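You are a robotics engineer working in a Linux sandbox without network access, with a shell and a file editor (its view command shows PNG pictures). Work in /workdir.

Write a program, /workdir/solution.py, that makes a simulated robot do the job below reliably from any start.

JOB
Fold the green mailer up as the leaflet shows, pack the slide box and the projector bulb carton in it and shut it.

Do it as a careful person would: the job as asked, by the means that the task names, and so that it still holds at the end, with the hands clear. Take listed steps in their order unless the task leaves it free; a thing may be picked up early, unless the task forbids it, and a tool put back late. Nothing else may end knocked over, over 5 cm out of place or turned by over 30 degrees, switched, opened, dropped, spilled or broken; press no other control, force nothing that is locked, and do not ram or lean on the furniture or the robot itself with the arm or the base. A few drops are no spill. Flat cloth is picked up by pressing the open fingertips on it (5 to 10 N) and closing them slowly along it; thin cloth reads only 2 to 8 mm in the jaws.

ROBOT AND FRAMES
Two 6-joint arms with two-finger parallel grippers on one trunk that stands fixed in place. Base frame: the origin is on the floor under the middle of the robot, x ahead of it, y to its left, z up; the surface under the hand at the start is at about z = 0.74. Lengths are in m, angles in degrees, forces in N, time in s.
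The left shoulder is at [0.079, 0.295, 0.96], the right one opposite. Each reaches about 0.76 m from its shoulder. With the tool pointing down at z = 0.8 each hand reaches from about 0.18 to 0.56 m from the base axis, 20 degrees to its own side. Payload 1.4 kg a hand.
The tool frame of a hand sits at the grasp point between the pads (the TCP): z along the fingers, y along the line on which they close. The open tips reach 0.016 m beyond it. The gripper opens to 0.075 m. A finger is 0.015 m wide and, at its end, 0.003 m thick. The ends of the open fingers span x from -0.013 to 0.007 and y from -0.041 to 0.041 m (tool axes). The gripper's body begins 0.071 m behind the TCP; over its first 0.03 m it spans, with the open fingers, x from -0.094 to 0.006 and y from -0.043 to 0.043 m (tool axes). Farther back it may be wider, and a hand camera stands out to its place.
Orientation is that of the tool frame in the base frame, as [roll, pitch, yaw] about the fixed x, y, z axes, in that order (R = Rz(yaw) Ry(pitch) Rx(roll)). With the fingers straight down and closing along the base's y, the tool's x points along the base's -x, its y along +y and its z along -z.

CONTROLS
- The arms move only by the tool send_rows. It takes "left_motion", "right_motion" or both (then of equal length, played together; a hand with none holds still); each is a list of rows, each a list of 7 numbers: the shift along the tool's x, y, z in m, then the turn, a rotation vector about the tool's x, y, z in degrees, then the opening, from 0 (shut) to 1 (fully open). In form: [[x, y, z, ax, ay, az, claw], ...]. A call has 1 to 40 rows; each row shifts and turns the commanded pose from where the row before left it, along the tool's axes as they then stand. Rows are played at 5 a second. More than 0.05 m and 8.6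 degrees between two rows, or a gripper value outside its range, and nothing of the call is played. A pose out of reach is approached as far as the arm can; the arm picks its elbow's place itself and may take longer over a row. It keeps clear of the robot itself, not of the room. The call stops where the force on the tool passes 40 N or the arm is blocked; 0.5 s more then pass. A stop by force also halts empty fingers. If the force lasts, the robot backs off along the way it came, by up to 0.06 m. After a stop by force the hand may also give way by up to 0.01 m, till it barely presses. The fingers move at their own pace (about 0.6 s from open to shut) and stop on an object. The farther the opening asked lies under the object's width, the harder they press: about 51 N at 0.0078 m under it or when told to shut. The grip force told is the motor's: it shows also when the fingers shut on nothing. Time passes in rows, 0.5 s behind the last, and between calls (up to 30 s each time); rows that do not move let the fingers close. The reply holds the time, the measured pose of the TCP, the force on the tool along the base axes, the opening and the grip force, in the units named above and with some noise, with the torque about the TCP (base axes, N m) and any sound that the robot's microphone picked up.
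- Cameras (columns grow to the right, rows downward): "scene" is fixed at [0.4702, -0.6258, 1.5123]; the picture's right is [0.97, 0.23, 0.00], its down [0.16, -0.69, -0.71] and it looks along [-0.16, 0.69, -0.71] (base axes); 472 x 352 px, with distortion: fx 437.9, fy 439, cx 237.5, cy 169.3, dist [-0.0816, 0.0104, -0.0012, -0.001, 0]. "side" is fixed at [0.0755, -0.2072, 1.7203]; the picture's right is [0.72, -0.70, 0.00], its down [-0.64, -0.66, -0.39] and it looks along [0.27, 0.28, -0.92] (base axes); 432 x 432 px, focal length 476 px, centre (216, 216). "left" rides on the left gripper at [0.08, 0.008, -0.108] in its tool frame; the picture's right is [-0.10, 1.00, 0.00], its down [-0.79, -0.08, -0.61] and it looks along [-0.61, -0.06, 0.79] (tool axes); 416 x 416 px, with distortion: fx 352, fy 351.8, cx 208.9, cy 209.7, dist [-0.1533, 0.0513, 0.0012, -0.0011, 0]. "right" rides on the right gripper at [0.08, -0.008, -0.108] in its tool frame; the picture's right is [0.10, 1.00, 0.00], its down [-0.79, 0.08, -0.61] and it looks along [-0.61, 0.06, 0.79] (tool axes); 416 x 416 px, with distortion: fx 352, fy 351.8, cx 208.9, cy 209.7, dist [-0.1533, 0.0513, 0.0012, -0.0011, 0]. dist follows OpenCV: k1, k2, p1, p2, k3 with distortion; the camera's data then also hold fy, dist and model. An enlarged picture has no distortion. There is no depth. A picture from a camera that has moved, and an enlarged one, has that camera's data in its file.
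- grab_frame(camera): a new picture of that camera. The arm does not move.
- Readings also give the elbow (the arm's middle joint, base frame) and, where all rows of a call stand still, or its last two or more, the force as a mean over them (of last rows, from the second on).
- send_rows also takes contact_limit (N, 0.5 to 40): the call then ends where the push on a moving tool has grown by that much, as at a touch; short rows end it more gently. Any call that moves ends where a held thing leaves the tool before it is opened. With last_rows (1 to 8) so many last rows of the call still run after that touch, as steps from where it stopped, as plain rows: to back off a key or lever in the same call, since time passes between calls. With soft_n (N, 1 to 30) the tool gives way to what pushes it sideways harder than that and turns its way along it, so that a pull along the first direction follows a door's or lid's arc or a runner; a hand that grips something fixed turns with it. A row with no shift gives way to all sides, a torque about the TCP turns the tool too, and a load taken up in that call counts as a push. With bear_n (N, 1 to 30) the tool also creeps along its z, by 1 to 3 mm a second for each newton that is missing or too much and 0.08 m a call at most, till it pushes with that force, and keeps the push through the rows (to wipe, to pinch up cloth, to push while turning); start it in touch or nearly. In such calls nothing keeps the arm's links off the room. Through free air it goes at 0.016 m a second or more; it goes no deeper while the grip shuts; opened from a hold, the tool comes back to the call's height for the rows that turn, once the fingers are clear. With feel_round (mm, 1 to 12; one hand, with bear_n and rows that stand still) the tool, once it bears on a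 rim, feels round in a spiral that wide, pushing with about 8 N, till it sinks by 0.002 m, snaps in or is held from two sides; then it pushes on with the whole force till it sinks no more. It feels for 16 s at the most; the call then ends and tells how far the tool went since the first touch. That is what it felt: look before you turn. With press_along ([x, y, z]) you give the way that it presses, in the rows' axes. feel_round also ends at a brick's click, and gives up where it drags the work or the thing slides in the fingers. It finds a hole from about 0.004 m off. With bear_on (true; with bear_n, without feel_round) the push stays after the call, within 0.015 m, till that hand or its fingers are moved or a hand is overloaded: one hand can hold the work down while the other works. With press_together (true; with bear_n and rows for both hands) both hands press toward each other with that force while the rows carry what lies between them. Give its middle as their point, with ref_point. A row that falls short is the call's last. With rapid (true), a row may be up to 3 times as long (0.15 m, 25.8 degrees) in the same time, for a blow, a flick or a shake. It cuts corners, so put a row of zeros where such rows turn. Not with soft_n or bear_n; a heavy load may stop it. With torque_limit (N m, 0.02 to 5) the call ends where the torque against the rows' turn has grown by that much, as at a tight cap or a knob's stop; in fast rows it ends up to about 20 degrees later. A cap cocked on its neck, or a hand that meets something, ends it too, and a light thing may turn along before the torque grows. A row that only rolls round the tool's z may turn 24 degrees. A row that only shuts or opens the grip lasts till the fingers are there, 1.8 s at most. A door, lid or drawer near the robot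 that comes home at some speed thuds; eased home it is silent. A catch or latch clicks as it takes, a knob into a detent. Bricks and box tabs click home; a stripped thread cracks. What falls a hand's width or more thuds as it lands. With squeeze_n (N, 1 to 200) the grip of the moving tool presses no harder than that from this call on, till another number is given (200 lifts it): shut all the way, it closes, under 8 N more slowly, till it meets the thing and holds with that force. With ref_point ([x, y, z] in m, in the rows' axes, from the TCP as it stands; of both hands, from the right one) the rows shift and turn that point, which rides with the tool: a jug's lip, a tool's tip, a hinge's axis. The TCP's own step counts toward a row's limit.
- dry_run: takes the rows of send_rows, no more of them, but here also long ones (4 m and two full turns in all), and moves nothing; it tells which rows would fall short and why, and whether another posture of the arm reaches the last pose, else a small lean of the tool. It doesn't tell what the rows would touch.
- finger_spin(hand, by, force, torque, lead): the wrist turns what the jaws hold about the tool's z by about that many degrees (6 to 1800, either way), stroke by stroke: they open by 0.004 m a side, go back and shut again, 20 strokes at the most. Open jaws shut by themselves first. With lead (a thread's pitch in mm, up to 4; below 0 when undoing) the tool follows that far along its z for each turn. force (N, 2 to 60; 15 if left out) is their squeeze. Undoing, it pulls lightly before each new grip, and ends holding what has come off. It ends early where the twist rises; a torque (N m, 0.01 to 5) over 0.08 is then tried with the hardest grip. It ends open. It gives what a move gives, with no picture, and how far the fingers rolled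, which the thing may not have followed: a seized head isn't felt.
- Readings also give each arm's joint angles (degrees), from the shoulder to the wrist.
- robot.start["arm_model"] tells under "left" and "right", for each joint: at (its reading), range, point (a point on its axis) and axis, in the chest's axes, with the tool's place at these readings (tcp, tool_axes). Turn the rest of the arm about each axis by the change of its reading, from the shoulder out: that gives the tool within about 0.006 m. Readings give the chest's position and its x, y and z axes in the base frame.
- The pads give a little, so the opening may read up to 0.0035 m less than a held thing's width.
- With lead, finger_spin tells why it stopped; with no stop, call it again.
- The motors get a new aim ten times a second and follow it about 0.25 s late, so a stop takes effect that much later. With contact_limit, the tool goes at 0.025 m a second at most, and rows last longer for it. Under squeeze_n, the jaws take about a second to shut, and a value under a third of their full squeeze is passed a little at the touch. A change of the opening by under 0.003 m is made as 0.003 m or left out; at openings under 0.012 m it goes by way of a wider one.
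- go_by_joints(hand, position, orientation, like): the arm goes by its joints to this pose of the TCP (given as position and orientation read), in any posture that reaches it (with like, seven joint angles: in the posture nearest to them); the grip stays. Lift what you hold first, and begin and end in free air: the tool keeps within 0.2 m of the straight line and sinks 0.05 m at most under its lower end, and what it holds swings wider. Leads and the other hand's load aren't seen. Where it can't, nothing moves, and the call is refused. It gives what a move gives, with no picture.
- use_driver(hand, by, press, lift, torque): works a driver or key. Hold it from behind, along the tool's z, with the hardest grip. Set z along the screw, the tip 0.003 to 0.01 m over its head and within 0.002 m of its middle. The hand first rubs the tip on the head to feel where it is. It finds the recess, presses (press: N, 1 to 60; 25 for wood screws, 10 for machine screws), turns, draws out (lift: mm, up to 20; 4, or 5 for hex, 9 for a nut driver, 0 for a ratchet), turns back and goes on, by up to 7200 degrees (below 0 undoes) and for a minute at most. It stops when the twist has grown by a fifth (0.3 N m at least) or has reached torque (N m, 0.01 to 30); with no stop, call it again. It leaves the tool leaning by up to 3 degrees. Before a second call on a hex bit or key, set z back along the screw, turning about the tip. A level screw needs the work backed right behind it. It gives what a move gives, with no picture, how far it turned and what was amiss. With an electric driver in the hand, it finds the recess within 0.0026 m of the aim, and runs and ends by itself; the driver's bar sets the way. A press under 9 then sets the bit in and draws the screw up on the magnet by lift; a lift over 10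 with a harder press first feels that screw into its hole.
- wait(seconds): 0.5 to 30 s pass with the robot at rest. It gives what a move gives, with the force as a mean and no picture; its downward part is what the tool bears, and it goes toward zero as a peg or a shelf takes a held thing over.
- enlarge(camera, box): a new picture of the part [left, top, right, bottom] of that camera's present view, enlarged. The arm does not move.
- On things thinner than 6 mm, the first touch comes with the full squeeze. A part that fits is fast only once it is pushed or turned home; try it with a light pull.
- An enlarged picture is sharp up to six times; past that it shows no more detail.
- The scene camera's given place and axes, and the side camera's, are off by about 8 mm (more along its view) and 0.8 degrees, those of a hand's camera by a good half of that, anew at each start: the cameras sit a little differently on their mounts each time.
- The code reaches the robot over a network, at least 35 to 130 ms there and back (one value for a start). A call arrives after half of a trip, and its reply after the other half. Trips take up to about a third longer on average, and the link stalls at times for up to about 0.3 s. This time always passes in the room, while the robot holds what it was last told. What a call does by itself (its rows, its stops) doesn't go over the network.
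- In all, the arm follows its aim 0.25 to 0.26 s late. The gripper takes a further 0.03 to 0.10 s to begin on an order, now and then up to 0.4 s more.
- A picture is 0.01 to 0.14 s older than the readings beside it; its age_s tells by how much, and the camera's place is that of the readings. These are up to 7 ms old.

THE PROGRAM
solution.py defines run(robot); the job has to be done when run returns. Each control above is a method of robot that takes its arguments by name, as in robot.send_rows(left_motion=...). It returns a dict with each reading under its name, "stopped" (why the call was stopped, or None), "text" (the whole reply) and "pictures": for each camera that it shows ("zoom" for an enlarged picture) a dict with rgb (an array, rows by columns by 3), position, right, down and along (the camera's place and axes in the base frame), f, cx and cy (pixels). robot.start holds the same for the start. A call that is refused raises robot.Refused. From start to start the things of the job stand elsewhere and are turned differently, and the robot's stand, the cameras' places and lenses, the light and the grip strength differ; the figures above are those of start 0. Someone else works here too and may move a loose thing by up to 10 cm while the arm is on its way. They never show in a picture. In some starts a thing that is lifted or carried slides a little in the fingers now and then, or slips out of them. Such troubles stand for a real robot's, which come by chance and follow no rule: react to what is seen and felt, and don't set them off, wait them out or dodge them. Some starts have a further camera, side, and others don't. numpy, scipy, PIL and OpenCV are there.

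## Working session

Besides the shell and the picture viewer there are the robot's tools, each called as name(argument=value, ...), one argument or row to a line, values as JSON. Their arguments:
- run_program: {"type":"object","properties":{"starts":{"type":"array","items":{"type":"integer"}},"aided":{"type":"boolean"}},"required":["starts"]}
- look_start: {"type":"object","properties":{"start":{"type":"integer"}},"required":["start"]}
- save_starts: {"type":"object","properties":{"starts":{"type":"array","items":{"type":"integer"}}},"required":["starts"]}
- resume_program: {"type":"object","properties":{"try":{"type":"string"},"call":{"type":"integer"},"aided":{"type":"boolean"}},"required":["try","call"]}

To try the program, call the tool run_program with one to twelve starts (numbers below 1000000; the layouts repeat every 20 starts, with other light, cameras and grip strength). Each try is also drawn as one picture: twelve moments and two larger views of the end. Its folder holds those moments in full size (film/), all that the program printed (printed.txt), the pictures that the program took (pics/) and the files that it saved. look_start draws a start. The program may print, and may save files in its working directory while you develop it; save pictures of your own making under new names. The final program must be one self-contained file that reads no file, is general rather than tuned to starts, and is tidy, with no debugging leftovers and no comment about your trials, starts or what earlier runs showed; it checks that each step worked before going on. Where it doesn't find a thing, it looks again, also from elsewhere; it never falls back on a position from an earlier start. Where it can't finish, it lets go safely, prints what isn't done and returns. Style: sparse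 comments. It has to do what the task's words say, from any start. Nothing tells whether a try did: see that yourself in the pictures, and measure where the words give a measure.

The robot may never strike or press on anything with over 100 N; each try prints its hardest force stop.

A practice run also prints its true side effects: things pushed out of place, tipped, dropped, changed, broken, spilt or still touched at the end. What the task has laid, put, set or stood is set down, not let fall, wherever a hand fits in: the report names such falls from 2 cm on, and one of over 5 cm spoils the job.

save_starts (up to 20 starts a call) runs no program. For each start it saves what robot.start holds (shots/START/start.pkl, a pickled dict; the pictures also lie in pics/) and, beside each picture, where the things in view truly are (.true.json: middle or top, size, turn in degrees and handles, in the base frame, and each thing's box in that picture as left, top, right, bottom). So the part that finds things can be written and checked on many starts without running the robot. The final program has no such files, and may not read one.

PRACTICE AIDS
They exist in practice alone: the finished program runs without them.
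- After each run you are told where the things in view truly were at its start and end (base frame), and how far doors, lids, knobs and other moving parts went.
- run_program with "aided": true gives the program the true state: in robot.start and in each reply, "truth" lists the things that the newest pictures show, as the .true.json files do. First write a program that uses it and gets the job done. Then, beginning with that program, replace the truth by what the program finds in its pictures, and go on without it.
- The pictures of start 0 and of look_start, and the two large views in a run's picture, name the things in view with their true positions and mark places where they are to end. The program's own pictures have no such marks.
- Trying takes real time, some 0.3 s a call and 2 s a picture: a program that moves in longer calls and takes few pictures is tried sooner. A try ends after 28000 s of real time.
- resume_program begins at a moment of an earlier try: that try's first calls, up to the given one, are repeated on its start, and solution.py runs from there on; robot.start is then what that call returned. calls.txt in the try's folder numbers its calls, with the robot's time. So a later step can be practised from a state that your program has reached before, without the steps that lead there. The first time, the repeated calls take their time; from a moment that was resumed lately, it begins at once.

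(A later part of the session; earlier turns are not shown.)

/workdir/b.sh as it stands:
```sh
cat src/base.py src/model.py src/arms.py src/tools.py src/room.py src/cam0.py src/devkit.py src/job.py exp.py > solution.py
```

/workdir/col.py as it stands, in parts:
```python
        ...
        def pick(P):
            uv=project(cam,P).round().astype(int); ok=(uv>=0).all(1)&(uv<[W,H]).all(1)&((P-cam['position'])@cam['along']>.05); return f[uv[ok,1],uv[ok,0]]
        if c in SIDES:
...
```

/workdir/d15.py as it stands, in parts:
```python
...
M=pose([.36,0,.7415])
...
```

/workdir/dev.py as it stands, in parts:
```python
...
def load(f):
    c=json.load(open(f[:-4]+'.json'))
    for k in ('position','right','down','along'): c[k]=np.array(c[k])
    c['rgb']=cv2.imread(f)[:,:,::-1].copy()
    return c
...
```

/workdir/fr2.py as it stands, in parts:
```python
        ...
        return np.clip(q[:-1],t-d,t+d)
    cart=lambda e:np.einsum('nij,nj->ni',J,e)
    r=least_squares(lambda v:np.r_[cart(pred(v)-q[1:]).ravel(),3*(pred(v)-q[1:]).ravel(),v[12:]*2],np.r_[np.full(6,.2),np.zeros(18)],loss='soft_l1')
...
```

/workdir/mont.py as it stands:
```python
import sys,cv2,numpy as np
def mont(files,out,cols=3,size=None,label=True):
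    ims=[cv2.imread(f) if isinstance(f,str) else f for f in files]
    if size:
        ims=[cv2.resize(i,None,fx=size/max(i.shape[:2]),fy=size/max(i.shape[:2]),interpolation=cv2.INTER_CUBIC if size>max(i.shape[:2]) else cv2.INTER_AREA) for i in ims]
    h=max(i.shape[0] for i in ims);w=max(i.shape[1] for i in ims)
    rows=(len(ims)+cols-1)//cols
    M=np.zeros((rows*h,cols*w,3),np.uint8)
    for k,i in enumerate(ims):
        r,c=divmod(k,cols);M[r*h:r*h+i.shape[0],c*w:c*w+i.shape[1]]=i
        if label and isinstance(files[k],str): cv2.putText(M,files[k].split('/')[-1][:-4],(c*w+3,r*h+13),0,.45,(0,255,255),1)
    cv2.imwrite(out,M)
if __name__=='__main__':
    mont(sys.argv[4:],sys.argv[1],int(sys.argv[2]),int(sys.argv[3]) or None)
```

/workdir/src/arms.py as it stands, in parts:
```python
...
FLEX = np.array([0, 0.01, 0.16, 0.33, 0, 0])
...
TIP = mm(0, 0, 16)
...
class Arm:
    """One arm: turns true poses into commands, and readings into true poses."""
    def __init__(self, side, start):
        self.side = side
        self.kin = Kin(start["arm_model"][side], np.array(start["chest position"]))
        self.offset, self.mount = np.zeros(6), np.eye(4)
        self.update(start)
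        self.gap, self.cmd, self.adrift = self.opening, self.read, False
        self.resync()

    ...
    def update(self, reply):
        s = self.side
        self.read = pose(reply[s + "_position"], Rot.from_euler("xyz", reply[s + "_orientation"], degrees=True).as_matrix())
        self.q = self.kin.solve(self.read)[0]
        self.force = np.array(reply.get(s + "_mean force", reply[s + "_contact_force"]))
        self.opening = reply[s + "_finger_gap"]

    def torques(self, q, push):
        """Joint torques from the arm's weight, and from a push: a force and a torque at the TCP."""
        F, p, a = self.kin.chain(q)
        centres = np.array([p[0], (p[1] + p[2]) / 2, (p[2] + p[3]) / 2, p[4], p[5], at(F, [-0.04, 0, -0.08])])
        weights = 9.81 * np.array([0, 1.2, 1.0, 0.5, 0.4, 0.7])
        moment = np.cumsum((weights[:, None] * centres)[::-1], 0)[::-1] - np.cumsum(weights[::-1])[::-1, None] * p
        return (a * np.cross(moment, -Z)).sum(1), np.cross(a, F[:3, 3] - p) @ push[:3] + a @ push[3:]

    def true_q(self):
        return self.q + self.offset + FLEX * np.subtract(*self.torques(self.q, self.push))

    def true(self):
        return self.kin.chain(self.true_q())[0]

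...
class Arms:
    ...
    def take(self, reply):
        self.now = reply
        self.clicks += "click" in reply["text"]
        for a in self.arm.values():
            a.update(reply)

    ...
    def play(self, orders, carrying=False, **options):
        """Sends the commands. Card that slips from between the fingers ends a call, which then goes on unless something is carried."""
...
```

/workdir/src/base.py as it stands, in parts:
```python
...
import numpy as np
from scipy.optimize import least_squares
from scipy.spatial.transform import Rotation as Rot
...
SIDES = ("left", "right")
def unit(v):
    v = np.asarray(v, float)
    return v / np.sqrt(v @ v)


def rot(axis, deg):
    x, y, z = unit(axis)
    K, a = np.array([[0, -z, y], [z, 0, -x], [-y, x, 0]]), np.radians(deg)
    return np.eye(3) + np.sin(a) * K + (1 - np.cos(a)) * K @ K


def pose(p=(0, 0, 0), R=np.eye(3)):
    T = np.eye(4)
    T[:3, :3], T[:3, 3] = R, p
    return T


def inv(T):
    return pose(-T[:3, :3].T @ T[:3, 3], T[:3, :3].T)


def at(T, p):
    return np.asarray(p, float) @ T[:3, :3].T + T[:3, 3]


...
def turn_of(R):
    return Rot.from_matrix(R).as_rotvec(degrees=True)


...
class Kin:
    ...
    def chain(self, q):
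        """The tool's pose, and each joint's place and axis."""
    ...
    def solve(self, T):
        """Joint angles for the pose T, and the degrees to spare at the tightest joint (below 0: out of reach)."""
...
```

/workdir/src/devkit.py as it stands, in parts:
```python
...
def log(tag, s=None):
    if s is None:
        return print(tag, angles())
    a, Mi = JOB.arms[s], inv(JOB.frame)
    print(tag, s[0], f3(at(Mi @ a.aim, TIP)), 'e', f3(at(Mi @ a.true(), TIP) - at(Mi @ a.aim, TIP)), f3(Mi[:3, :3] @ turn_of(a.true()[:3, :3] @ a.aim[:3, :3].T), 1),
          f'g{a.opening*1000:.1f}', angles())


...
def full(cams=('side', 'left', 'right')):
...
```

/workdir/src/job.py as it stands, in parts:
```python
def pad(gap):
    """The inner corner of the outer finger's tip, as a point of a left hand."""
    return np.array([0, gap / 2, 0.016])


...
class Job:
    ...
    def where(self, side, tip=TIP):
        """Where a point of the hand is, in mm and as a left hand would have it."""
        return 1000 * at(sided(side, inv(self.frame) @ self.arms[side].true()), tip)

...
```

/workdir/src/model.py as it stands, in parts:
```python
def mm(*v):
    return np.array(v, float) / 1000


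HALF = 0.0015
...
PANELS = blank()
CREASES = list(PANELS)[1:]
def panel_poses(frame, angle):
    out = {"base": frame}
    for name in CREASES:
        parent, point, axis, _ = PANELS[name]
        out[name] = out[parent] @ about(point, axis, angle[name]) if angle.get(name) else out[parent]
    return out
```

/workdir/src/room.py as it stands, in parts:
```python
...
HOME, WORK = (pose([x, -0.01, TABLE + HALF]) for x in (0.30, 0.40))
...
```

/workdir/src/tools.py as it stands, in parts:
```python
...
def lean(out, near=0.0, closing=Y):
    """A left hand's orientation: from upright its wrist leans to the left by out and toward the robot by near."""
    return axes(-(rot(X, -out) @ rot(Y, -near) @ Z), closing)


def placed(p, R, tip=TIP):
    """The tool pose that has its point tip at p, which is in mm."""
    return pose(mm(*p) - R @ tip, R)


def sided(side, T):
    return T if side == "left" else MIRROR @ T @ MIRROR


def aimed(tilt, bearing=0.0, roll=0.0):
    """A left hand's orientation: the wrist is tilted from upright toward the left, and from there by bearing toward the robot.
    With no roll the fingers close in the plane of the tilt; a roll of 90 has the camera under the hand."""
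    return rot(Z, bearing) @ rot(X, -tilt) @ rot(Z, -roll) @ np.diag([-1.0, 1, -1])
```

View /workdir/v/a.png

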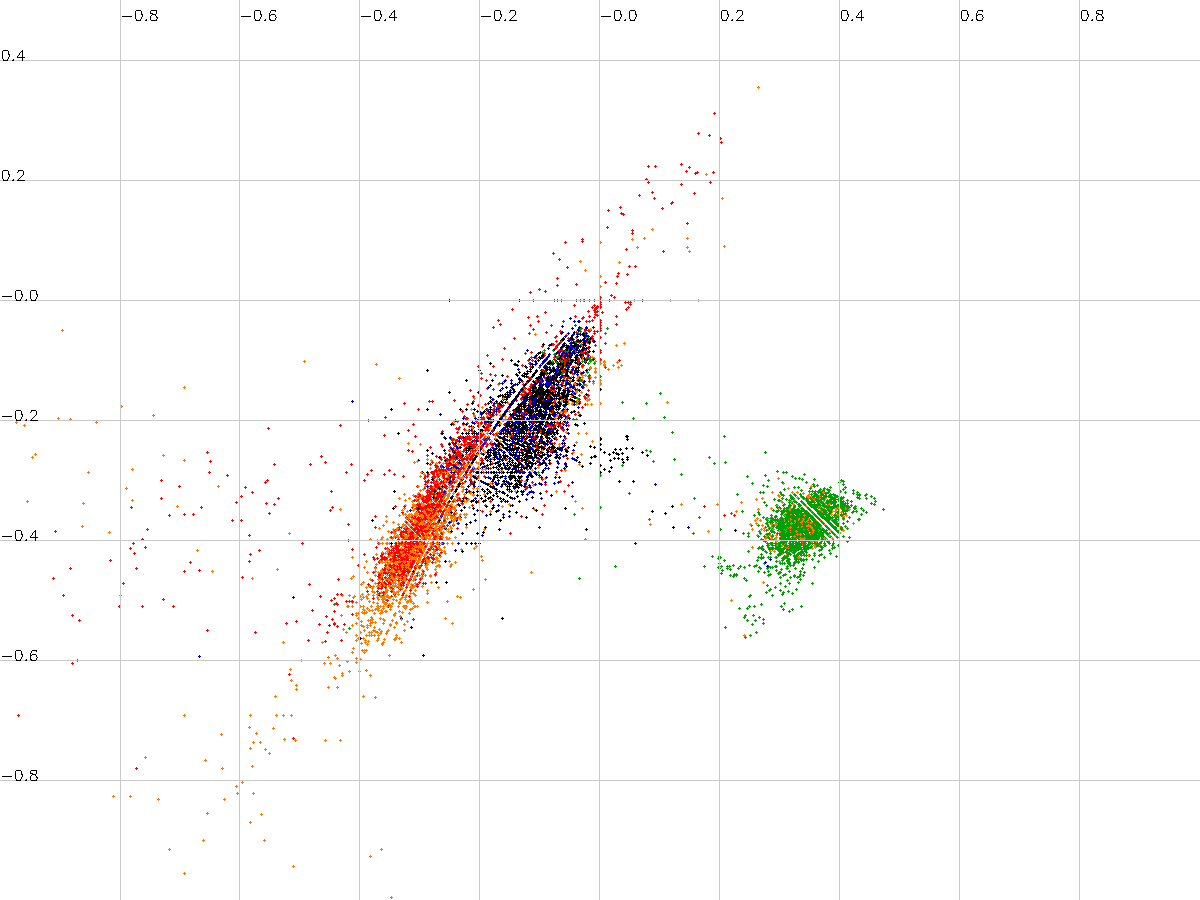

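```bash
cd /workdir
cat > src/sight.py <<'E'


def chart():
    """A map of the flat blank that numbers its panels, and points along their edges: panel, place, outward normal, cut or creased."""
    cells, rim = np.full((1000, 1200), 255, np.uint8), []
    for k, (*_, outline) in enumerate(PANELS.values()):
        cv2.fillPoly(cells, [np.round(16 * (2000 * outline + (300, 500))).astype(np.int32)], k, shift=4)
        outward = np.sign(cv2.contourArea(outline.astype(np.float32), True))
        for a, b in zip(outline, np.roll(outline, -1, 0)):
            n = int(np.linalg.norm(b - a) / 0.005)
            rim += [(k, *(a + (i + 0.5) / n * (b - a)), 0, *np.cross([*unit(b - a), 0], outward * Z)) for i in range(n)]
    rim = np.array(rim)
    return cells, rim[:, 0].astype(int), rim[:, 1:4], rim[:, 4:]


def panel_at(p):
    cell = np.clip(2000 * p[..., :2] + (300.5, 500.5), 0, (1199, 999)).astype(int)
    return CHART[cell[..., 1], cell[..., 0]]


def lineage(name):
    return [name] + lineage(PANELS[name][0]) if name else []


CHART, RIM_PANEL, RIM, RIM_OUT = chart()
CUT = panel_at(RIM + 0.001 * RIM_OUT) == 255
MOVES = np.array([[name in lineage(panel) for name in ["base"] * 6 + CREASES] for panel in PANELS])


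def stacked(frame, angle):
    return np.array(list(panel_poses(frame, angle).values()))


def faces(angle, step):
    """Points all over the mailer, in its own frame."""
    p = np.mgrid[-0.12:0.28:step, -0.22:0.22:step, :1].reshape(3, -1).T
    return np.vstack([at(T, p[panel_at(p) == k]) for k, T in enumerate(stacked(np.eye(4), angle))])


def box(xs, ys, zs):
    return [(x, y, z) for x in xs for y in ys for z in zs]


def arm_parts(arm):
    """Sets of points whose hulls cover an arm."""
    g = 500 * arm.opening
    T, joints, _ = arm.kin.chain(arm.true_q())
    hand = [box((-6, 8), (s * g, s * (g + 3)), [16]) + box((-85, 8), (s * g, s * (g + 22)), [-55]) for s in (1, -1)]
    hand += [box((-98, 8), (-g - 45, g + 45), (-55, -90)), box((-80, -10), (-35, 35), (-90, -200))]
    hand += [box((-15, 75), (-12, 12), (-118, -130)), box((70, 106), (-26, 26), (-112, -140))]
    links = np.vstack([np.linspace(a, b, 12) for a, b in zip(joints[:4], joints[1:5])])
    return [at(T, mm(*part)) for part in hand] + [p + 0.036 * np.array(box(*[(-1, 1)] * 3)) for p in links]


def camera_pose(cam):
    return pose(cam["position"], Rot.from_matrix(np.column_stack([cam["right"], cam["down"], cam["along"]])).as_matrix())


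def nudge(x):
    return pose(x[:3], Rot.from_rotvec(x[3:6], degrees=True).as_matrix())


def twists(T):
    """The motions of a shift along each axis of T and of a degree's turn about it."""
    a = T[:3, :3].T
    return np.block([[a, 0 * a], [np.radians(np.cross(T[:3, 3], a)), np.radians(a)]])


class View:
    """A picture without distortion, taken from the pose T. What the arms hide counts as unknown."""

    def __init__(self, name, cam, T, hulls):
        self.name, self.T, self.told = name, T, camera_pose(cam)
        self.f, self.c = np.array([cam["f"], cam.get("fy", cam["f"])]), np.array([cam["cx"], cam["cy"]])
        K = np.array([[self.f[0], 0, self.c[0]], [0, self.f[1], self.c[1]], [0, 0, 1]])
        self.rgb = cv2.undistort(np.float32(cam["rgb"]), K, np.array(cam.get("dist", np.zeros(5)), float))
        free = np.ones(self.rgb.shape[:2], np.uint8)
        for hull in hulls:
            if at(inv(T), hull)[:, 2].min() > 0.012:
                cv2.fillConvexPoly(free, cv2.convexHull(self.project(hull).astype(np.int32)), 0)
        self.free = np.float32(cv2.erode(free, np.ones((9, 9))))
        excess = cv2.GaussianBlur(self.rgb @ np.float32([-0.59, 1, -0.41]), (0, 0), 0.7)
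        self.tint = excess / cv2.GaussianBlur(self.rgb[..., 1] + 6, (0, 0), 4) / 0.3
        self.green = self.evidence(3 * self.tint - 1.5)

    def evidence(self, value):
        return np.clip(value, -self.free, 1).astype(np.float32)

    def project(self, P):
        local = at(inv(self.T), P)
        return np.where(local[..., 2:] > 0.01, local[..., :2] / np.maximum(local[..., 2:], 0.01) * self.f + self.c, -99)

    def rays(self, uv):
        return np.c_[(uv - self.c) / self.f, np.ones(len(uv))] @ self.T[:3, :3].T

    def read(self, image, uv):
        return cv2.remap(image, np.float32(uv).reshape(len(uv), -1, 2), None, cv2.INTER_LINEAR).reshape(uv.shape[:-1])

    def cast(self, poses, uv):
        """The number of the panel that each pixel would show, or -1."""
        eye = np.einsum("kij,ki->kj", poses[:, :3, :3], self.T[:3, 3] - poses[:, :3, 3])[:, None]
        rays = self.rays(uv) @ poses[:, :3, :3] + 1e-12
        depth = (np.sign(eye[..., 2]) * HALF - eye[..., 2]) / rays[..., 2]
        hit = (panel_at(eye + depth[..., None] * rays) == np.arange(len(poses))[:, None]) & (depth > 0)
        return np.where(hit.any(0), np.where(hit, depth, 9).argmin(0), -1)

    def edges(self, poses, reach):
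        """Looks for the ends of the green faces, up to reach from where they should be.
        For each point: how clear its edge is, how far out it lies, how it answers a twist, and its panel."""
        R, eye = poses[RIM_PANEL, :3, :3], self.T[:3, 3]
        P, out = np.einsum("nij,nj->ni", R, RIM) + poses[RIM_PANEL, :3, 3], np.einsum("nij,nj->ni", R, RIM_OUT)
        P += HALF * R[..., 2] * np.sign(((eye - P) * R[..., 2]).sum(1))[:, None]
        across = np.cross(P - eye, np.cross(R[..., 2], out))
        across *= (np.sign((across * out).sum(1)) / np.linalg.norm(across, axis=1))[:, None]
        uv, normal = self.project(P), across @ self.T[:3, :2]
        normal /= np.linalg.norm(normal, axis=1)[:, None] + 1e-9
        scale = ((self.project(P + 0.001 * across) - uv) * normal).sum(1) / 0.001
        k = np.flatnonzero((self.read(self.free, uv + 2 * normal) > 0.9) & (scale > 0))
        rind = CUT[k] * 2 * HALF * scale[k] * np.sign(((eye - P[k]) * out[k]).sum(1)) * np.abs((R[k, :, 2] * across[k]).sum(1))
        k = k[(self.cast(poses, uv[k] - 2 * normal[k]) == RIM_PANEL[k]) & ((self.cast(poses, uv[k] + 3 * normal[k]) < 0) | (rind > 1.5))]
        if not len(k):
            return np.zeros(0), np.zeros(0), np.zeros((0, 6)), k
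        span = np.linspace(-1, 1, 31)
        steps = np.maximum(3, reach * scale[k])[:, None] * span
        half = np.maximum(1.2, steps[:, 16:17])
        inner, outer = (uv[k, None] + (steps + s * half)[..., None] * normal[k, None] for s in (-1, 1))
        behind, beyond = self.read(self.tint, inner), self.read(self.tint, outer)
        drop = behind - beyond
        liked = drop * (behind > 0.4) * (beyond < 0.55) * self.read(self.free, outer) * (1 - 0.4 * span ** 2)
        n, best = np.arange(len(k)), liked[:, 1:-1].argmax(1) + 1
        a, b, c = (drop[n, best + i] for i in (-1, 0, 1))
        miss = (steps[n, best] + steps[:, 16] * np.clip(0.5 * (a - c) / np.minimum(a - 2 * b + c, -1e-6), -1, 1)) / scale[k]
        return np.clip(4 * liked[n, best] - 0.8, 0, 1), miss, np.c_[across[k], np.cross(P[k], across[k])], RIM_PANEL[k]

    def agreement(self, poses):
        """How well the mailer, laid out so, explains the picture: by its area and by its edges."""
        step = np.clip(0.005 * self.f[0] / np.linalg.norm(poses[0, :3, 3] - self.T[:3, 3]), 5, 9)
        uv = np.mgrid[2:self.rgb.shape[1]:step, 2:self.rgb.shape[0]:step].reshape(2, -1).T
        green = self.read(self.green, uv)
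        clear, miss, _, _ = self.edges(poses, 0.004)
        return green[green != 0] @ (self.cast(poses, uv[green != 0]) >= 0) + 2 * (clear * np.exp(-(miss / 0.003) ** 2) - 0.3).sum()


def level(T, shift, yaw):
    return pose(T[:3, 3] + shift, rot(Z, yaw) @ T[:3, :3])


def scan(probes, T, reach, turn, count=10):
    """The pose near T, on the table, where the probes gather most evidence. A probe is a view, its evidence, and points that ride on T."""
    shifts = np.mgrid[-1:1:(2 * count + 1) * 1j, -1:1:(2 * count + 1) * 1j, :1].reshape(3, -1).T * reach
    yaws = np.linspace(-turn, turn, 2 * count + 1)
    scores = np.array([sum(view.read(image, view.project(at(level(T, 0, yaw), points) + shifts[:, None])).sum(1) for view, image, points in probes) for yaw in yaws])
    yaw, shift = np.unravel_index((scores - 1e-3 * np.abs(yaws)[:, None] - np.linalg.norm(shifts, axis=1)).argmax(), scores.shape)
    return level(T, shifts[shift], yaws[yaw]), scores.max()


def fit(views, frame, angle, spread, play, reaches=(0.012, 0.008, 0.005, 0.003, 0.002)):
    """Fits the mailer's frame and creases, each within its spread, to the edges seen. Each view may move by the play.
    Returns them with the information matrix of all these unknowns, and the share of edges that each view has found."""
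    sigma = np.r_[spread, np.tile(np.repeat(play, 3), len(views))]
    x, n, cameras = np.zeros(len(sigma)), len(spread), [v.T for v in views]
    now, bent = frame, angle
    for reach in reaches:
        poses = stacked(now, bent)
        hinges = [(at(T, PANELS[c][1]), np.radians(T[:3, :3] @ PANELS[c][2])) for c, T in zip(CREASES, poses[1:])]
        motions = np.vstack([twists(now)] + [np.r_[np.cross(p, a), a] for p, a in hinges])
        seen = [v.edges(poses, reach) for v in views]
        J = np.hstack([np.vstack([W @ motions.T * MOVES[panel] for _, _, W, panel in seen]), block_diag(*[-s[2] @ twists(v.T).T for s, v in zip(seen, views)])])
        clear, miss = (np.concatenate([s[i] for s in seen]) for i in (0, 1))
        step = np.zeros(len(x))
        for width in (0.8 * reach, 0.5 * reach, 0.3 * reach, 0.3 * reach):
            weight = clear / (1 + ((miss - J @ step) / width) ** 2) ** 2 / (0.001 + 0.1 * reach) ** 2
            information = J.T * weight @ J + np.diag(sigma ** -2.0)
            step = np.linalg.solve(information, J.T * weight @ miss - x / sigma ** 2)
        x += step
        now, bent = frame @ nudge(x), {c: angle[c] + d for c, d in zip(CREASES, x[6:])}
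        for v, T, d in zip(views, cameras, x[n:].reshape(-1, 6)):
            v.T = T @ nudge(d)
    return now, bent, information, [((s[0] > 0.5) & (np.abs(s[1]) < 0.0015)).sum() / (len(s[0]) + 10) for s in seen]
E
sed -i 's/^from scipy.optimize import least_squares/from scipy.linalg import block_diag\nfrom scipy.optimize import least_squares/' src/base.py
cat > lib.py <<'E'
import sys,pickle,glob,json,os,time
for f in ('base','model','arms','tools','room','sight'): exec(open(f'/workdir/src/{f}.py').read())
from mont import mont
np.set_printoptions(precision=2,suppress=True,linewidth=200)
def overlay(v,frame,angle,reach=.003):
    im=np.clip(v.rgb*(0.55+.45*v.free[...,None]),0,255).astype(np.uint8)[:,:,::-1].copy(); im=cv2.resize(im,None,fx=2,fy=2)
    poses=stacked(frame,angle)
    for T,(n,p) in zip(poses,PANELS.items()):
        o=np.pad(p[3],((0,0),(0,1))); o[:,2]=HALF*np.sign((v.T[:3,3]-T[:3,3])@T[:3,2])
        for a,b in zip(o,np.roll(o,-1,0)):
            uv=v.project(at(T,np.linspace(a,b,max(2,int(np.linalg.norm(b-a)/.004)))))
            for q in uv: cv2.circle(im,tuple(np.clip(2*q+.5,-50,2000).round().astype(int).tolist()),1,(0,0,255),-1)
    return im
def truth_of(s):
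    T={}
    for f in glob.glob(f'/workdir/shots/{s}/pics/*.true.json'):
        t=json.load(open(f)); t=t if isinstance(t,list) else t['things']; T.update({x['name']:x for x in t})
    return T
def frame_of(T):
    m=T['green mailer']; return pose([*m['centre'][:2],.7415],rot(Z,(m['yaw']+180)%180-90))
FLAT=dict.fromkeys(CREASES,0.)
def err(D): return np.r_[D[:3,3]*1000,turn_of(D[:3,:3])]
E
cat > p1.py <<'E'
from lib import *
ims=[]
for s in list(range(100,120)):
    st=pickle.load(open(f'shots/{s}/start.pkl','rb')); M=frame_of(truth_of(s))
    arms={a:Arm(a,st) for a in SIDES}; hulls=sum((arm_parts(a) for a in arms.values()),[])
    t=time.time()
    V=[View(n,c,camera_pose(c),hulls) for n,c in st['pictures'].items()]
    P=faces(FLAT,.022)
    F,sc=scan([(v,v.green,P) for v in V if v.name!='side'],pose([.33,0,.7415]),.25,70,14); t1=time.time()-t
    out=f'{s} {len(P)} {err(inv(M)@F)[[0,1,5]]} {sc:.0f} {t1:.1f}s'
    for v in V:
        if v.name in SIDES: continue
        G,sc=scan([(v,v.green,faces(FLAT,.015))],F,.05,10,7); v.T=F@inv(G)@v.T; t=time.time()
        _,_,I,share=fit([v],F,FLAT,np.full(6+len(CREASES),1e-6),(.02,2))
        v.T=M@inv(F)@v.T
        out+=f' | {v.name} {err(inv(v.told)@v.T)} {share[0]:.2f} {time.time()-t:.2f}s'
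        if len(ims)<12: ims.append(overlay(v,M,FLAT))
    print(out)
mont(ims,'v/a.png',4,480)
E
python3 p1.py
```

```text
100 199 [ 6.91  8.94 -3.  ] 319 1.1s | scene [21.89 -3.77  5.54  0.1  -0.05 -1.32] 0.85 0.02s | side [-1.46 -5.57 -0.13 -0.   -0.27 -0.2 ] 0.70 0.02s
101 199 [ 8.11 12.73 -2.  ] 105 1.0s | scene [ 9.74  2.36 -7.14 -0.1  -0.32 -0.46] 0.75 0.02s | side [-4.91  3.86  6.44 -0.03 -0.17 -0.7 ] 0.86 0.02s
102 199 [10.96 31.75 -1.  ] 83 1.0s | scene [ 16.39   5.57 -10.08  -0.64  -0.47  -0.63] 0.78 0.02s | side [-3.67 -6.57  4.2   0.15  0.14 -0.19] 0.93 0.02s
103 199 [-0.41 37.71 -4.  ] 259 1.1s | scene [ 5.21 -7.59  1.42  0.7  -0.29  0.34] 0.92 0.03s | side [ 8.49  8.07  2.04 -0.08 -0.16 -0.56] 0.93 0.03s
104 199 [ 15.06 -15.84  -2.  ] 169 1.1s | scene [ 5.   -2.19  6.84  0.52 -0.78  0.3 ] 0.88 0.02s | side [ 3.02  0.64  1.84 -0.14 -0.08  0.14] 0.94 0.02s
105 199 [ 5.36 -6.86 -1.  ] 193 0.9s | scene [  0.11  -6.21 -15.32  -0.38  -0.4   -0.06] 0.91 0.02s | side [-1.31 -8.84 -0.33 -0.22 -0.35 -0.4 ] 0.93 0.02s
106 199 [-2.41 -8.18  4.  ] 294 1.0s | scene [-11.66  -6.63 -13.62  -0.03   0.12  -0.55] 0.75 0.02s | side [11.09  3.32  5.89  0.05 -0.19  0.42] 0.65 0.02s
107 199 [-14.33  10.92  -2.  ] 196 0.9s | scene [  1.88 -10.69   3.76  -0.93  -0.07  -0.48] 0.91 0.02s | side [-0.8  -4.2   4.37 -0.61 -0.16 -0.52] 0.78 0.02s
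108 199 [-2.43  1.31 -2.  ] 253 1.0s | scene [-2.07  0.32  5.71  0.15  0.06 -0.41] 0.93 0.03s | side [ 1.53  0.59  2.56 -0.07 -0.3   0.76] 0.86 0.02s
109 199 [13.56  2.06 -3.  ] 260 1.0s | scene [19.62  6.76 18.97 -0.04 -0.24 -1.34] 0.82 0.02s | side [-7.37  7.08  2.02 -0.1   0.01 -0.28] 0.93 0.02s
110 199 [-15.84  -7.92  -1.  ] 197 1.1s | scene [-1.53 -2.73 -0.32 -0.13 -0.34 -0.4 ] 0.92 0.02s | side [-0.56  2.72  6.71 -0.15 -0.41 -0.35] 0.94 0.02s
111 199 [  2.31 -15.26   3.  ] 306 1.0s | scene [ 2.75 -1.48 16.44 -0.12 -0.18  0.46] 0.94 0.02s | side [ 2.48 -4.81 -2.58  0.15  0.44  0.02] 0.88 0.02s
112 199 [ 1.71 25.63 -3.  ] 145 1.0s | scene [  6.84   9.13 -18.55  -0.01  -0.29  -0.37] 0.89 0.03s | side [-2.57 -1.14  1.18 -0.38  0.08  0.26] 0.91 0.02s
113 199 [-5.49 -6.48  2.  ] 287 1.1s | scene [ 2.83  3.15 13.06  0.21  0.47  0.3 ] 0.93 0.02s | side [10.81  6.25  2.9   0.08 -0.18 -0.04] 0.86 0.02s
114 199 [ 0.17 -6.43 -1.  ] 340 1.1s | scene [-5.02 -3.09  0.08 -0.22  0.5   0.93] 0.91 0.03s | side [ 3.66  2.   12.35  0.23  0.05  0.57] 0.93 0.02s
115 199 [-5.3  16.31  0.  ] 191 1.1s | scene [-3.31 -1.29 -1.84 -0.72  0.22  0.9 ] 0.88 0.02s | side [ 6.85  2.52  4.7  -0.09  0.05 -0.11] 0.91 0.03s
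116 199 [29.29  2.61  2.  ] 275 1.0s | scene [ 0.36 -3.05  7.87  0.36  0.8  -0.03] 0.88 0.02s | side [-4.19 -2.71  1.89  0.23 -0.19  0.07] 0.91 0.02s
117 199 [10.72 -3.68  1.  ] 391 1.1s | scene [-6.58  8.9   6.86 -0.24  1.32  0.24] 0.76 0.02s | side [-5.   -1.04 10.26  0.03  0.44  0.5 ] 0.71 0.02s
118 199 [11.93 -3.94  1.  ] 170 1.0s | scene [ -3.73  -4.75 -14.52  -0.72  -0.46   0.23] 0.89 0.02s | side [ 0.97  9.79  2.35 -0.31  0.4  -0.02] 0.93 0.02s
119 199 [-10.22  -7.05   0.  ] 185 1.1s | scene [  5.71  -3.74 -12.33  -0.19   0.12  -0.58] 0.77 0.02s | side [-0.49 -4.98  2.14 -0.07 -0.22  0.31] 0.72 0.03s
```

View /workdir/v/a.png

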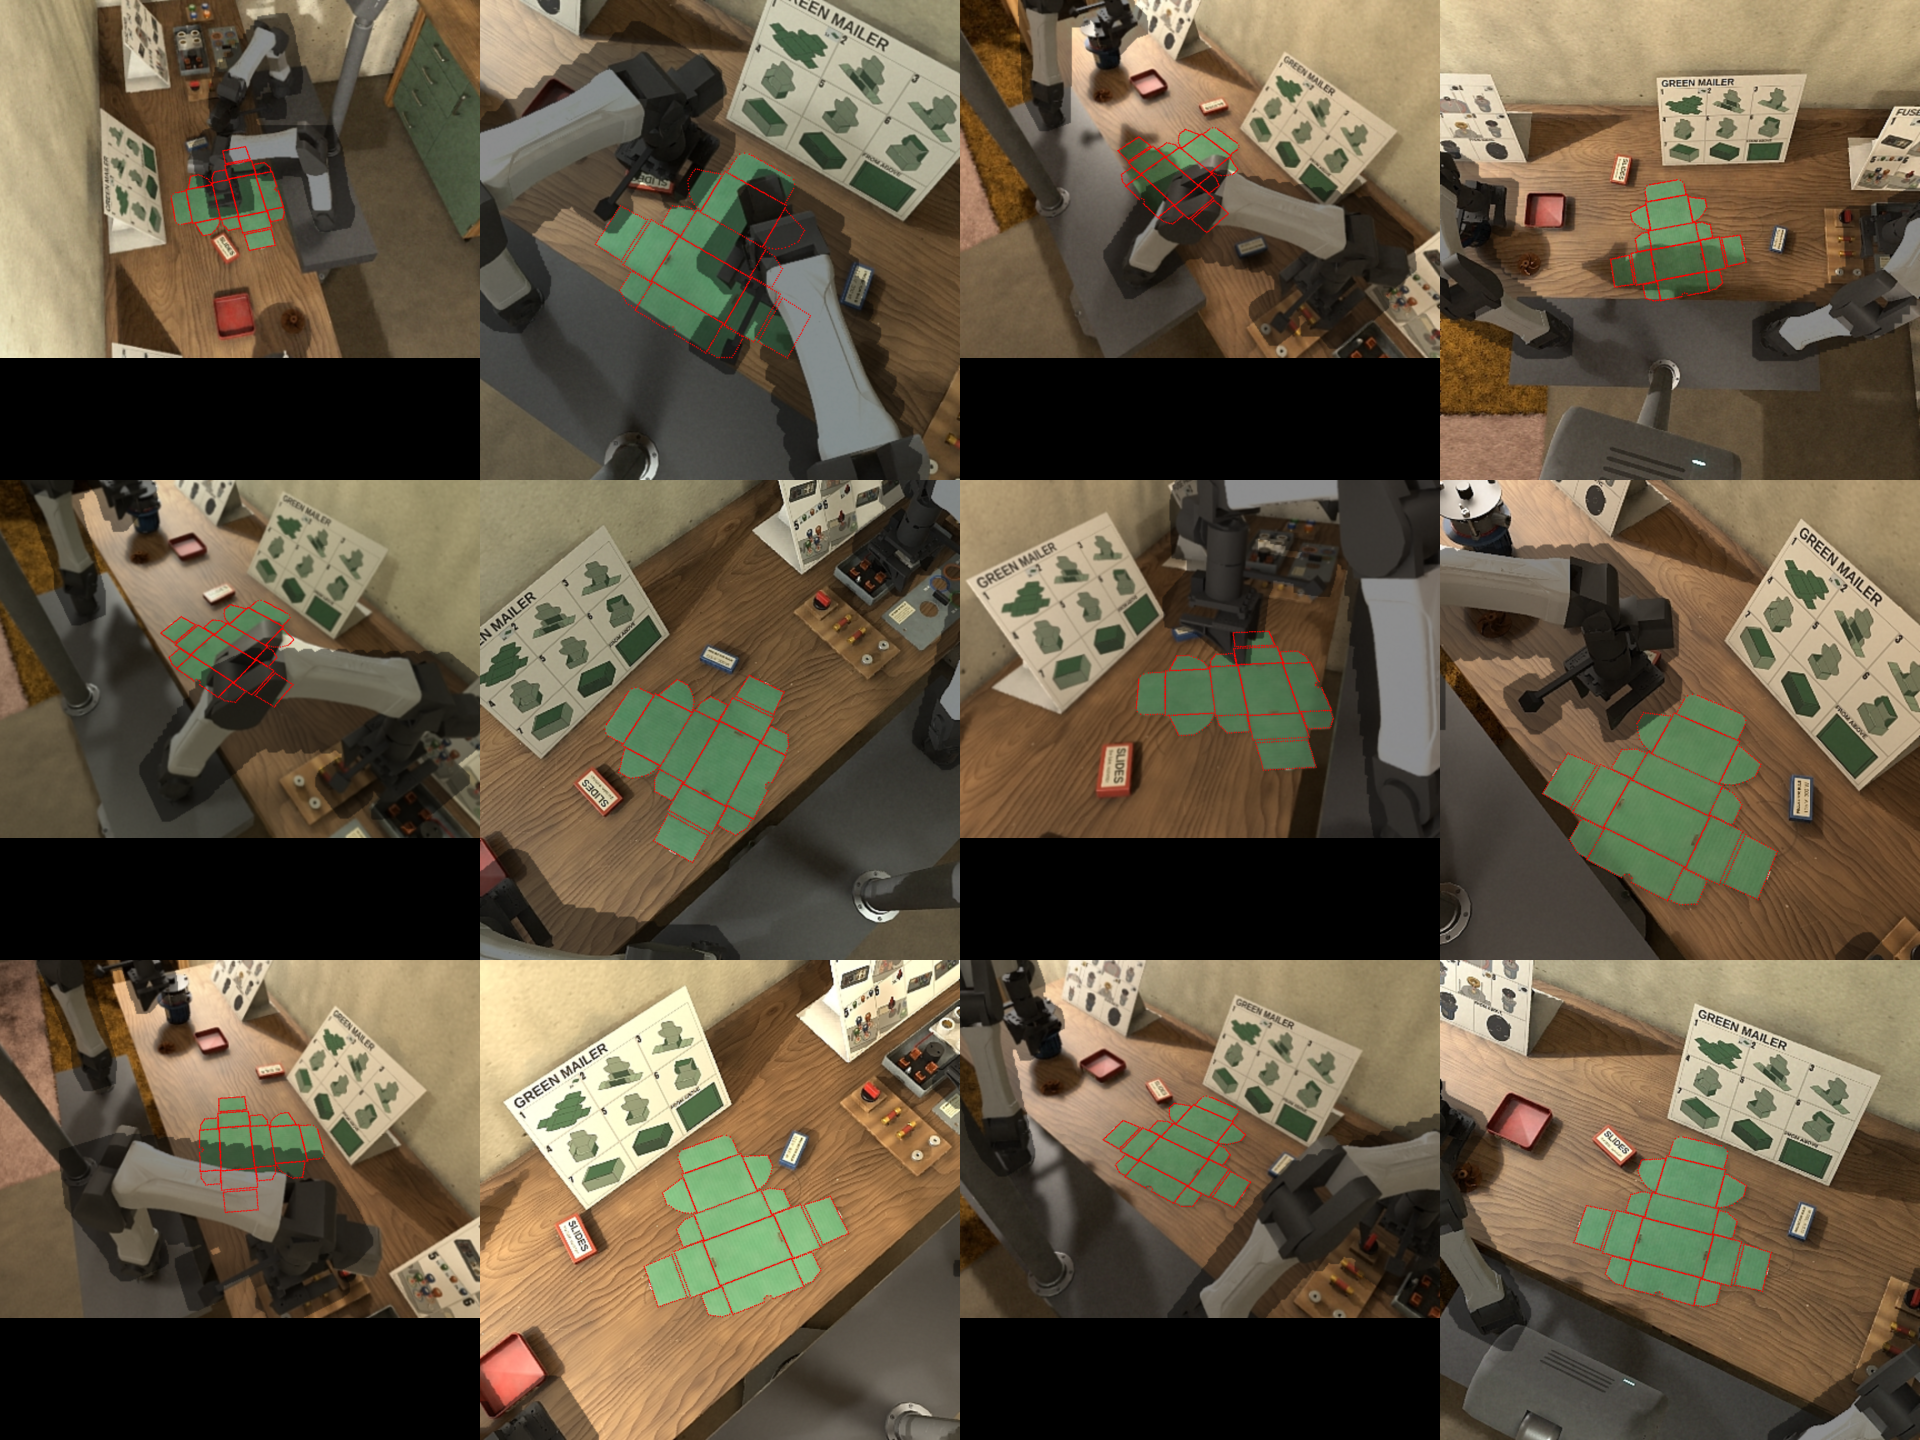

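```bash
cd /workdir; python3 - <<'E'
s=open('src/arms.py').read()
s=s.replace("self.offset, self.mount = np.zeros(6), np.eye(4)","self.offset = np.zeros(6)")
s=s.replace("""    def true_q(self):
        return self.q + self.offset + FLEX * np.subtract(*self.torques(self.q, self.push))
""","""    def bent(self, q):
        return q + FLEX * np.subtract(*self.torques(q, self.push))

    def true_q(self):
        return self.bent(self.q) + self.offset
""")
open('src/arms.py','w').write(s)
E
cat > src/eyes.py <<'E'


RIGID = np.full(6 + len(CREASES), 1e-6)


def misfit(A, B):
    D = inv(A) @ B
    return np.r_[D[:3, 3], turn_of(D[:3, :3])]


class Eyes:
    """The cameras, and where they truly are."""

    def __init__(self, robot, arms):
        self.robot, self.arms, self.lens = robot, arms, robot.start["pictures"]
        self.fixed = [name for name in self.lens if name not in SIDES]
        self.slip = {name: np.eye(4) for name in self.lens}
        self.mount = {s: inv(arms[s].read) @ camera_pose(self.lens[s]) for s in SIDES}

    def place(self, name, told, q, offset, slip):
        return (self.arms[name].kin.chain(q + offset)[0] @ self.mount[name] if name in SIDES else told) @ slip

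    def view(self, name, cam):
        told, q, offset = camera_pose(cam), None, None
        if name in SIDES:
            a = self.arms[name]
            q, offset = a.bent(a.kin.solve(told @ inv(self.mount[name]))[0]), a.offset
        view = View(name, cam, self.place(name, told, q, offset, self.slip[name]), [part for s in SIDES for part in arm_parts(self.arms[s])])
        view.q = q
        return view

    def grab(self, name):
        return self.view(name, self.robot.grab_frame(camera=name)["pictures"][name])

    def zoom(self, name, points):
        """A picture from a fixed camera, enlarged round these points."""
        whole = self.view(name, self.lens[name])
        uv, size = whole.project(points), whole.free.shape[::-1]
        low, high = np.clip(uv.min(0) - 12, 0, size), np.clip(uv.max(0) + 12, 0, size)
        if (high - low).min() < 24:
            return self.grab(name)
        return self.view(name, self.robot.enlarge(camera=name, box=[int(x) for x in (*low, *high)])["pictures"]["zoom"])

    def align(self, view, frame, reach):
        """Moves a view till it shows the flat blank at that frame. Tells whether it is found."""
        flat = dict.fromkeys(CREASES, 0.0)
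        view.T = frame @ inv(scan([(view, view.green, faces(flat, 0.016))], frame, reach, 200 * reach, 8)[0]) @ view.T
        fit([view], frame, flat, RIGID, (0.02, 3), (0.03, 0.02, 0.012))
        *_, information, (share,) = fit([view], frame, flat, RIGID, (0.02, 3))
        view.blur, view.frame = np.linalg.inv(information[-6:, -6:]), frame
        return share > 0.55

    def calibrate(self, views, frame):
        """Finds the joints' offsets, the cameras' slips and the blank's frame that agree best with these aligned views.
        Returns the frame and each view's misfit, in standard deviations."""
        names = list(self.lens)
        sigma = np.r_[0.1, 0.1, 20, np.full(12, 2.5), np.ravel([np.repeat((0.003, 0.4) if n in SIDES else (0.008, 0.6), 3) for n in names])]

        def unpack(x):
            return level(frame, [x[0], x[1], 0], x[2]), dict(zip(SIDES, x[3:15].reshape(2, 6))), dict(zip(names, map(nudge, x[15:].reshape(-1, 6))))

        def weight(v):
            blur = v.blur + np.diag(np.repeat((2e-4, 0.03), 3) ** 2)
            if v.name in SIDES:
                J = np.array([misfit(*(self.place(v.name, None, v.q, d, np.eye(4)) for d in (0, step))) for step in np.diag(np.repeat((0.08, 0.12), 3))])
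                blur += J.T @ J
            return np.linalg.inv(np.linalg.cholesky(blur))

        def residuals(x):
            F, offset, slip = unpack(x * sigma)
            return np.r_[np.ravel([w @ misfit(F @ inv(v.frame) @ v.T, self.place(v.name, v.told, v.q, offset.get(v.name), slip[v.name])) for v, w in zip(views, weights)]), x]

        weights = [weight(v) for v in views]
        x = least_squares(residuals, np.zeros(len(sigma)), method="lm", ftol=1e-3).x
        best = least_squares(residuals, x, loss="soft_l1", f_scale=2, ftol=1e-3)
        found, offset, self.slip = unpack(best.x * sigma)
        for s in SIDES:
            self.arms[s].offset = offset[s]
        return found, np.sqrt((best.fun[:6 * len(views)].reshape(-1, 6) ** 2).mean(1))
E
sed -i "s/'room','sight')/'room','sight','eyes')/" lib.py
cat > p2.py <<'E'
from lib import *
class R: pass
def load(run):
    L=pickle.load(open(f'runs/{run}/log.pkl','rb')); st=L.pop(); r=R(); r.start=st
    arms=Arms(r); E=Eyes(r,arms); M=frame_of(truth_of(int(run.split('start')[1])))
    V=[E.view(n,c) for n,c in st['pictures'].items()]
    F,_=scan([(v,v.green,faces(FLAT,.022)) for v in V],pose([.33,0,.7415]),.25,70,14)
    V=[v for v in V if v.name in E.fixed]
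    for cmd,rep in L:
        if 'pic' in rep: arms.take(dict(rep,text='')); V.append(E.view(*rep['pic']))
    t=time.time(); ok=[E.align(v,F,.07) for v in V]; print(run,'aligned',sum(ok),len(V),time.time()-t)
    mont([overlay(v,F,FLAT) for v,k in zip(V,ok) if not k][:8]+[overlay(v,F,FLAT) for v in V[2:6]],'v/a.png',4,400)
    return arms,E,M,F,[v for v,k in zip(V,ok) if k]
WORKP=[((113,107,0),lean(0,0,X)),((0,45,2),lean(15,0,X)),((-10,160,2),lean(42,0,X)),((70,64,50),aimed(78,-15)),((-10,-64,11),lean(38,23)),((-12,78,69),lean(10,24)),((53,48,125),aimed(55,0,-90)),((-116,66,0),lean(0,0,X))]
def tips(arms,F,M,ref=None):
    "where the tips go, in the mailer's frame, for given readings"
    out=[]
    for s in SIDES:
        a=arms[s]
        for p,Rr in WORKP:
            q=a.kin.solve(pose([.36,-.01,.7415])@sided(s,placed(p,Rr)))[0]
            out.append(at(M@inv(F)@a.kin.chain(q+a.offset)[0],TIP))
    return np.array(out)*1000
if __name__=='__main__':
  for run in ('011_start15','011_start18'):
    arms,E,M,F,V=load(run); t=time.time()
    G,chi=E.calibrate(V,F); print(err(inv(M)@G),time.time()-t,'chi',np.median(chi),chi.max(),[arms[s].offset for s in SIDES]); print({n:err(T) for n,T in E.slip.items()})
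    pickle.dump(({s:arms[s].offset for s in SIDES},E.slip,E.mount),open(f'v/cal_{run[-2:]}.pkl','wb'))
    ref=tips(arms,G,M); rng=np.random.default_rng(0)
    for n in (6,9,12):
        e=[]
        for k in range(5):
            sub=[v for v in V if v.name in E.fixed]+[v for s in SIDES for v in rng.permutation([v for v in V if v.name==s])[:n]]
            G,chi=E.calibrate(sub,F); e.append(tips(arms,G,M)-ref)
        e=np.array(e); print(n,'rms',np.sqrt((e**2).mean((0,1))),'max',np.abs(e).max((0,1)))
E
python3 p2.py
```

```text
011_start15 aligned 54 54 6.891801118850708
[7.31 4.88 0.   0.   0.   0.86] 2.7866106033325195 chi 0.7653046916527577 1.233442279404716 [array([-0.96, -0.45, -0.17, -1.52, -0.17, -2.14]), array([-0.28, -0.34, -0.21, -2.97, -2.27, -2.31])]
{'scene': array([  6.9 ,  -3.02, -15.57,   0.26,  -0.27,   0.24]), 'right': array([ 5.3 , -1.15,  9.23, -0.37,  0.05, -0.23]), 'left': array([ 0.8 ,  2.94, -0.27, -0.52, -0.06, -0.02]), 'side': array([-2.18, -7.67, 12.73,  0.21, -0.18, -0.71])}
6 rms [0.96 0.76 0.97] max [2.03 1.6  2.39]
9 rms [0.63 0.46 0.83] max [1.95 1.71 1.87]
12 rms [0.28 0.47 0.38] max [1.   1.42 0.85]
011_start18 aligned 53 54 7.165523290634155
[-1.87  5.23  0.    0.    0.    0.52] 2.5194177627563477 chi 0.8811201422633769 2.1741019765469516 [array([ 0.5 ,  0.21, -0.9 ,  1.33,  4.29, -1.46]), array([ 1.38, -0.74,  0.17, -1.24,  1.15, -0.14])]
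{'scene': array([15.88, -4.14, 10.22, -0.11, -0.55,  0.11]), 'right': array([ 2.88,  1.08,  3.68, -0.7 , -0.3 , -0.4 ]), 'left': array([-4.17,  0.59, -0.37,  0.31,  0.42,  0.64]), 'side': array([ 1.65,  5.59,  7.4 , -0.24, -0.47, -0.37])}
6 rms [0.96 0.75 1.5 ] max [2.53 1.8  3.08]
9 rms [0.83 0.72 1.47] max [2.41 1.89 3.07]
12 rms [0.93 0.59 1.39] max [2.71 1.65 2.6 ]
```

```bash
cd /workdir; sed -i 's/np.ravel(\[np.repeat((0.003, 0.4) if n in SIDES else (0.008, 0.6), 3) for n in names\])/np.ravel([np.array([0.006, 0.006, 0.012, 0.6, 0.6, 0.6]) * (0.6 if n in SIDES else 1) for n in names])/' src/eyes.py; cat > p3.py <<'E'
from p2 import *
ims=[]
for run in ('011_start15','011_start18'):
    arms,E,M,F,V=load(run)
    G,chi=E.calibrate(V,F); print(err(inv(M)@G),{n:err(T) for n,T in E.slip.items()})
    pickle.dump(({s:arms[s].offset for s in SIDES},E.slip,E.mount),open(f'v/cal_{run[-2:]}.pkl','wb'))
    for s in SIDES:
        v=[v for v in V if v.name==s][3]; v.T=E.mount[s]@E.slip[s]
        for sg in (1,-1):
            c=v.project(mm(0,sg*37.5,16)).round().astype(int); im=cv2.resize(np.clip(v.rgb*1.5,0,255).astype(np.uint8)[c[1]-25:c[1]+35,c[0]-30:c[0]+30,::-1],None,fx=8,fy=8,interpolation=cv2.INTER_CUBIC)
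            for x in (-13,-7,-3,0,3,7):
                for y in (37.5,40.5):
                    q=(v.project(mm(x,sg*y,16))-c+[30.5,25.5])*8; cv2.circle(im,tuple(q.round().astype(int).tolist()),3,(0,0,255) if x else (0,255,255),-1)
            ims.append(im)
mont(ims,'v/a.png',4,440)
E
python3 p3.py
```

```text
011_start15 aligned 54 54 7.336263656616211
[7.34 4.92 0.   0.   0.   0.86] {'scene': array([  5.33,  -2.49, -15.79,   0.29,  -0.2 ,   0.22]), 'right': array([ 5.44, -1.2 ,  9.42, -0.36,  0.01, -0.17]), 'left': array([ 0.8 ,  2.98, -0.28, -0.51, -0.06, -0.01]), 'side': array([-1.54, -6.45, 12.85,  0.27, -0.21, -0.71])}
011_start18 aligned 53 54 7.358556270599365
[-1.77  5.23  0.    0.    0.    0.51] {'scene': array([15.2 , -3.86, 10.33, -0.09, -0.52,  0.11]), 'right': array([ 2.98,  1.02,  3.85, -0.7 , -0.34, -0.35]), 'left': array([-4.36,  0.62, -0.35,  0.31,  0.47,  0.57]), 'side': array([ 1.42,  4.73,  7.37, -0.28, -0.46, -0.37])}
```

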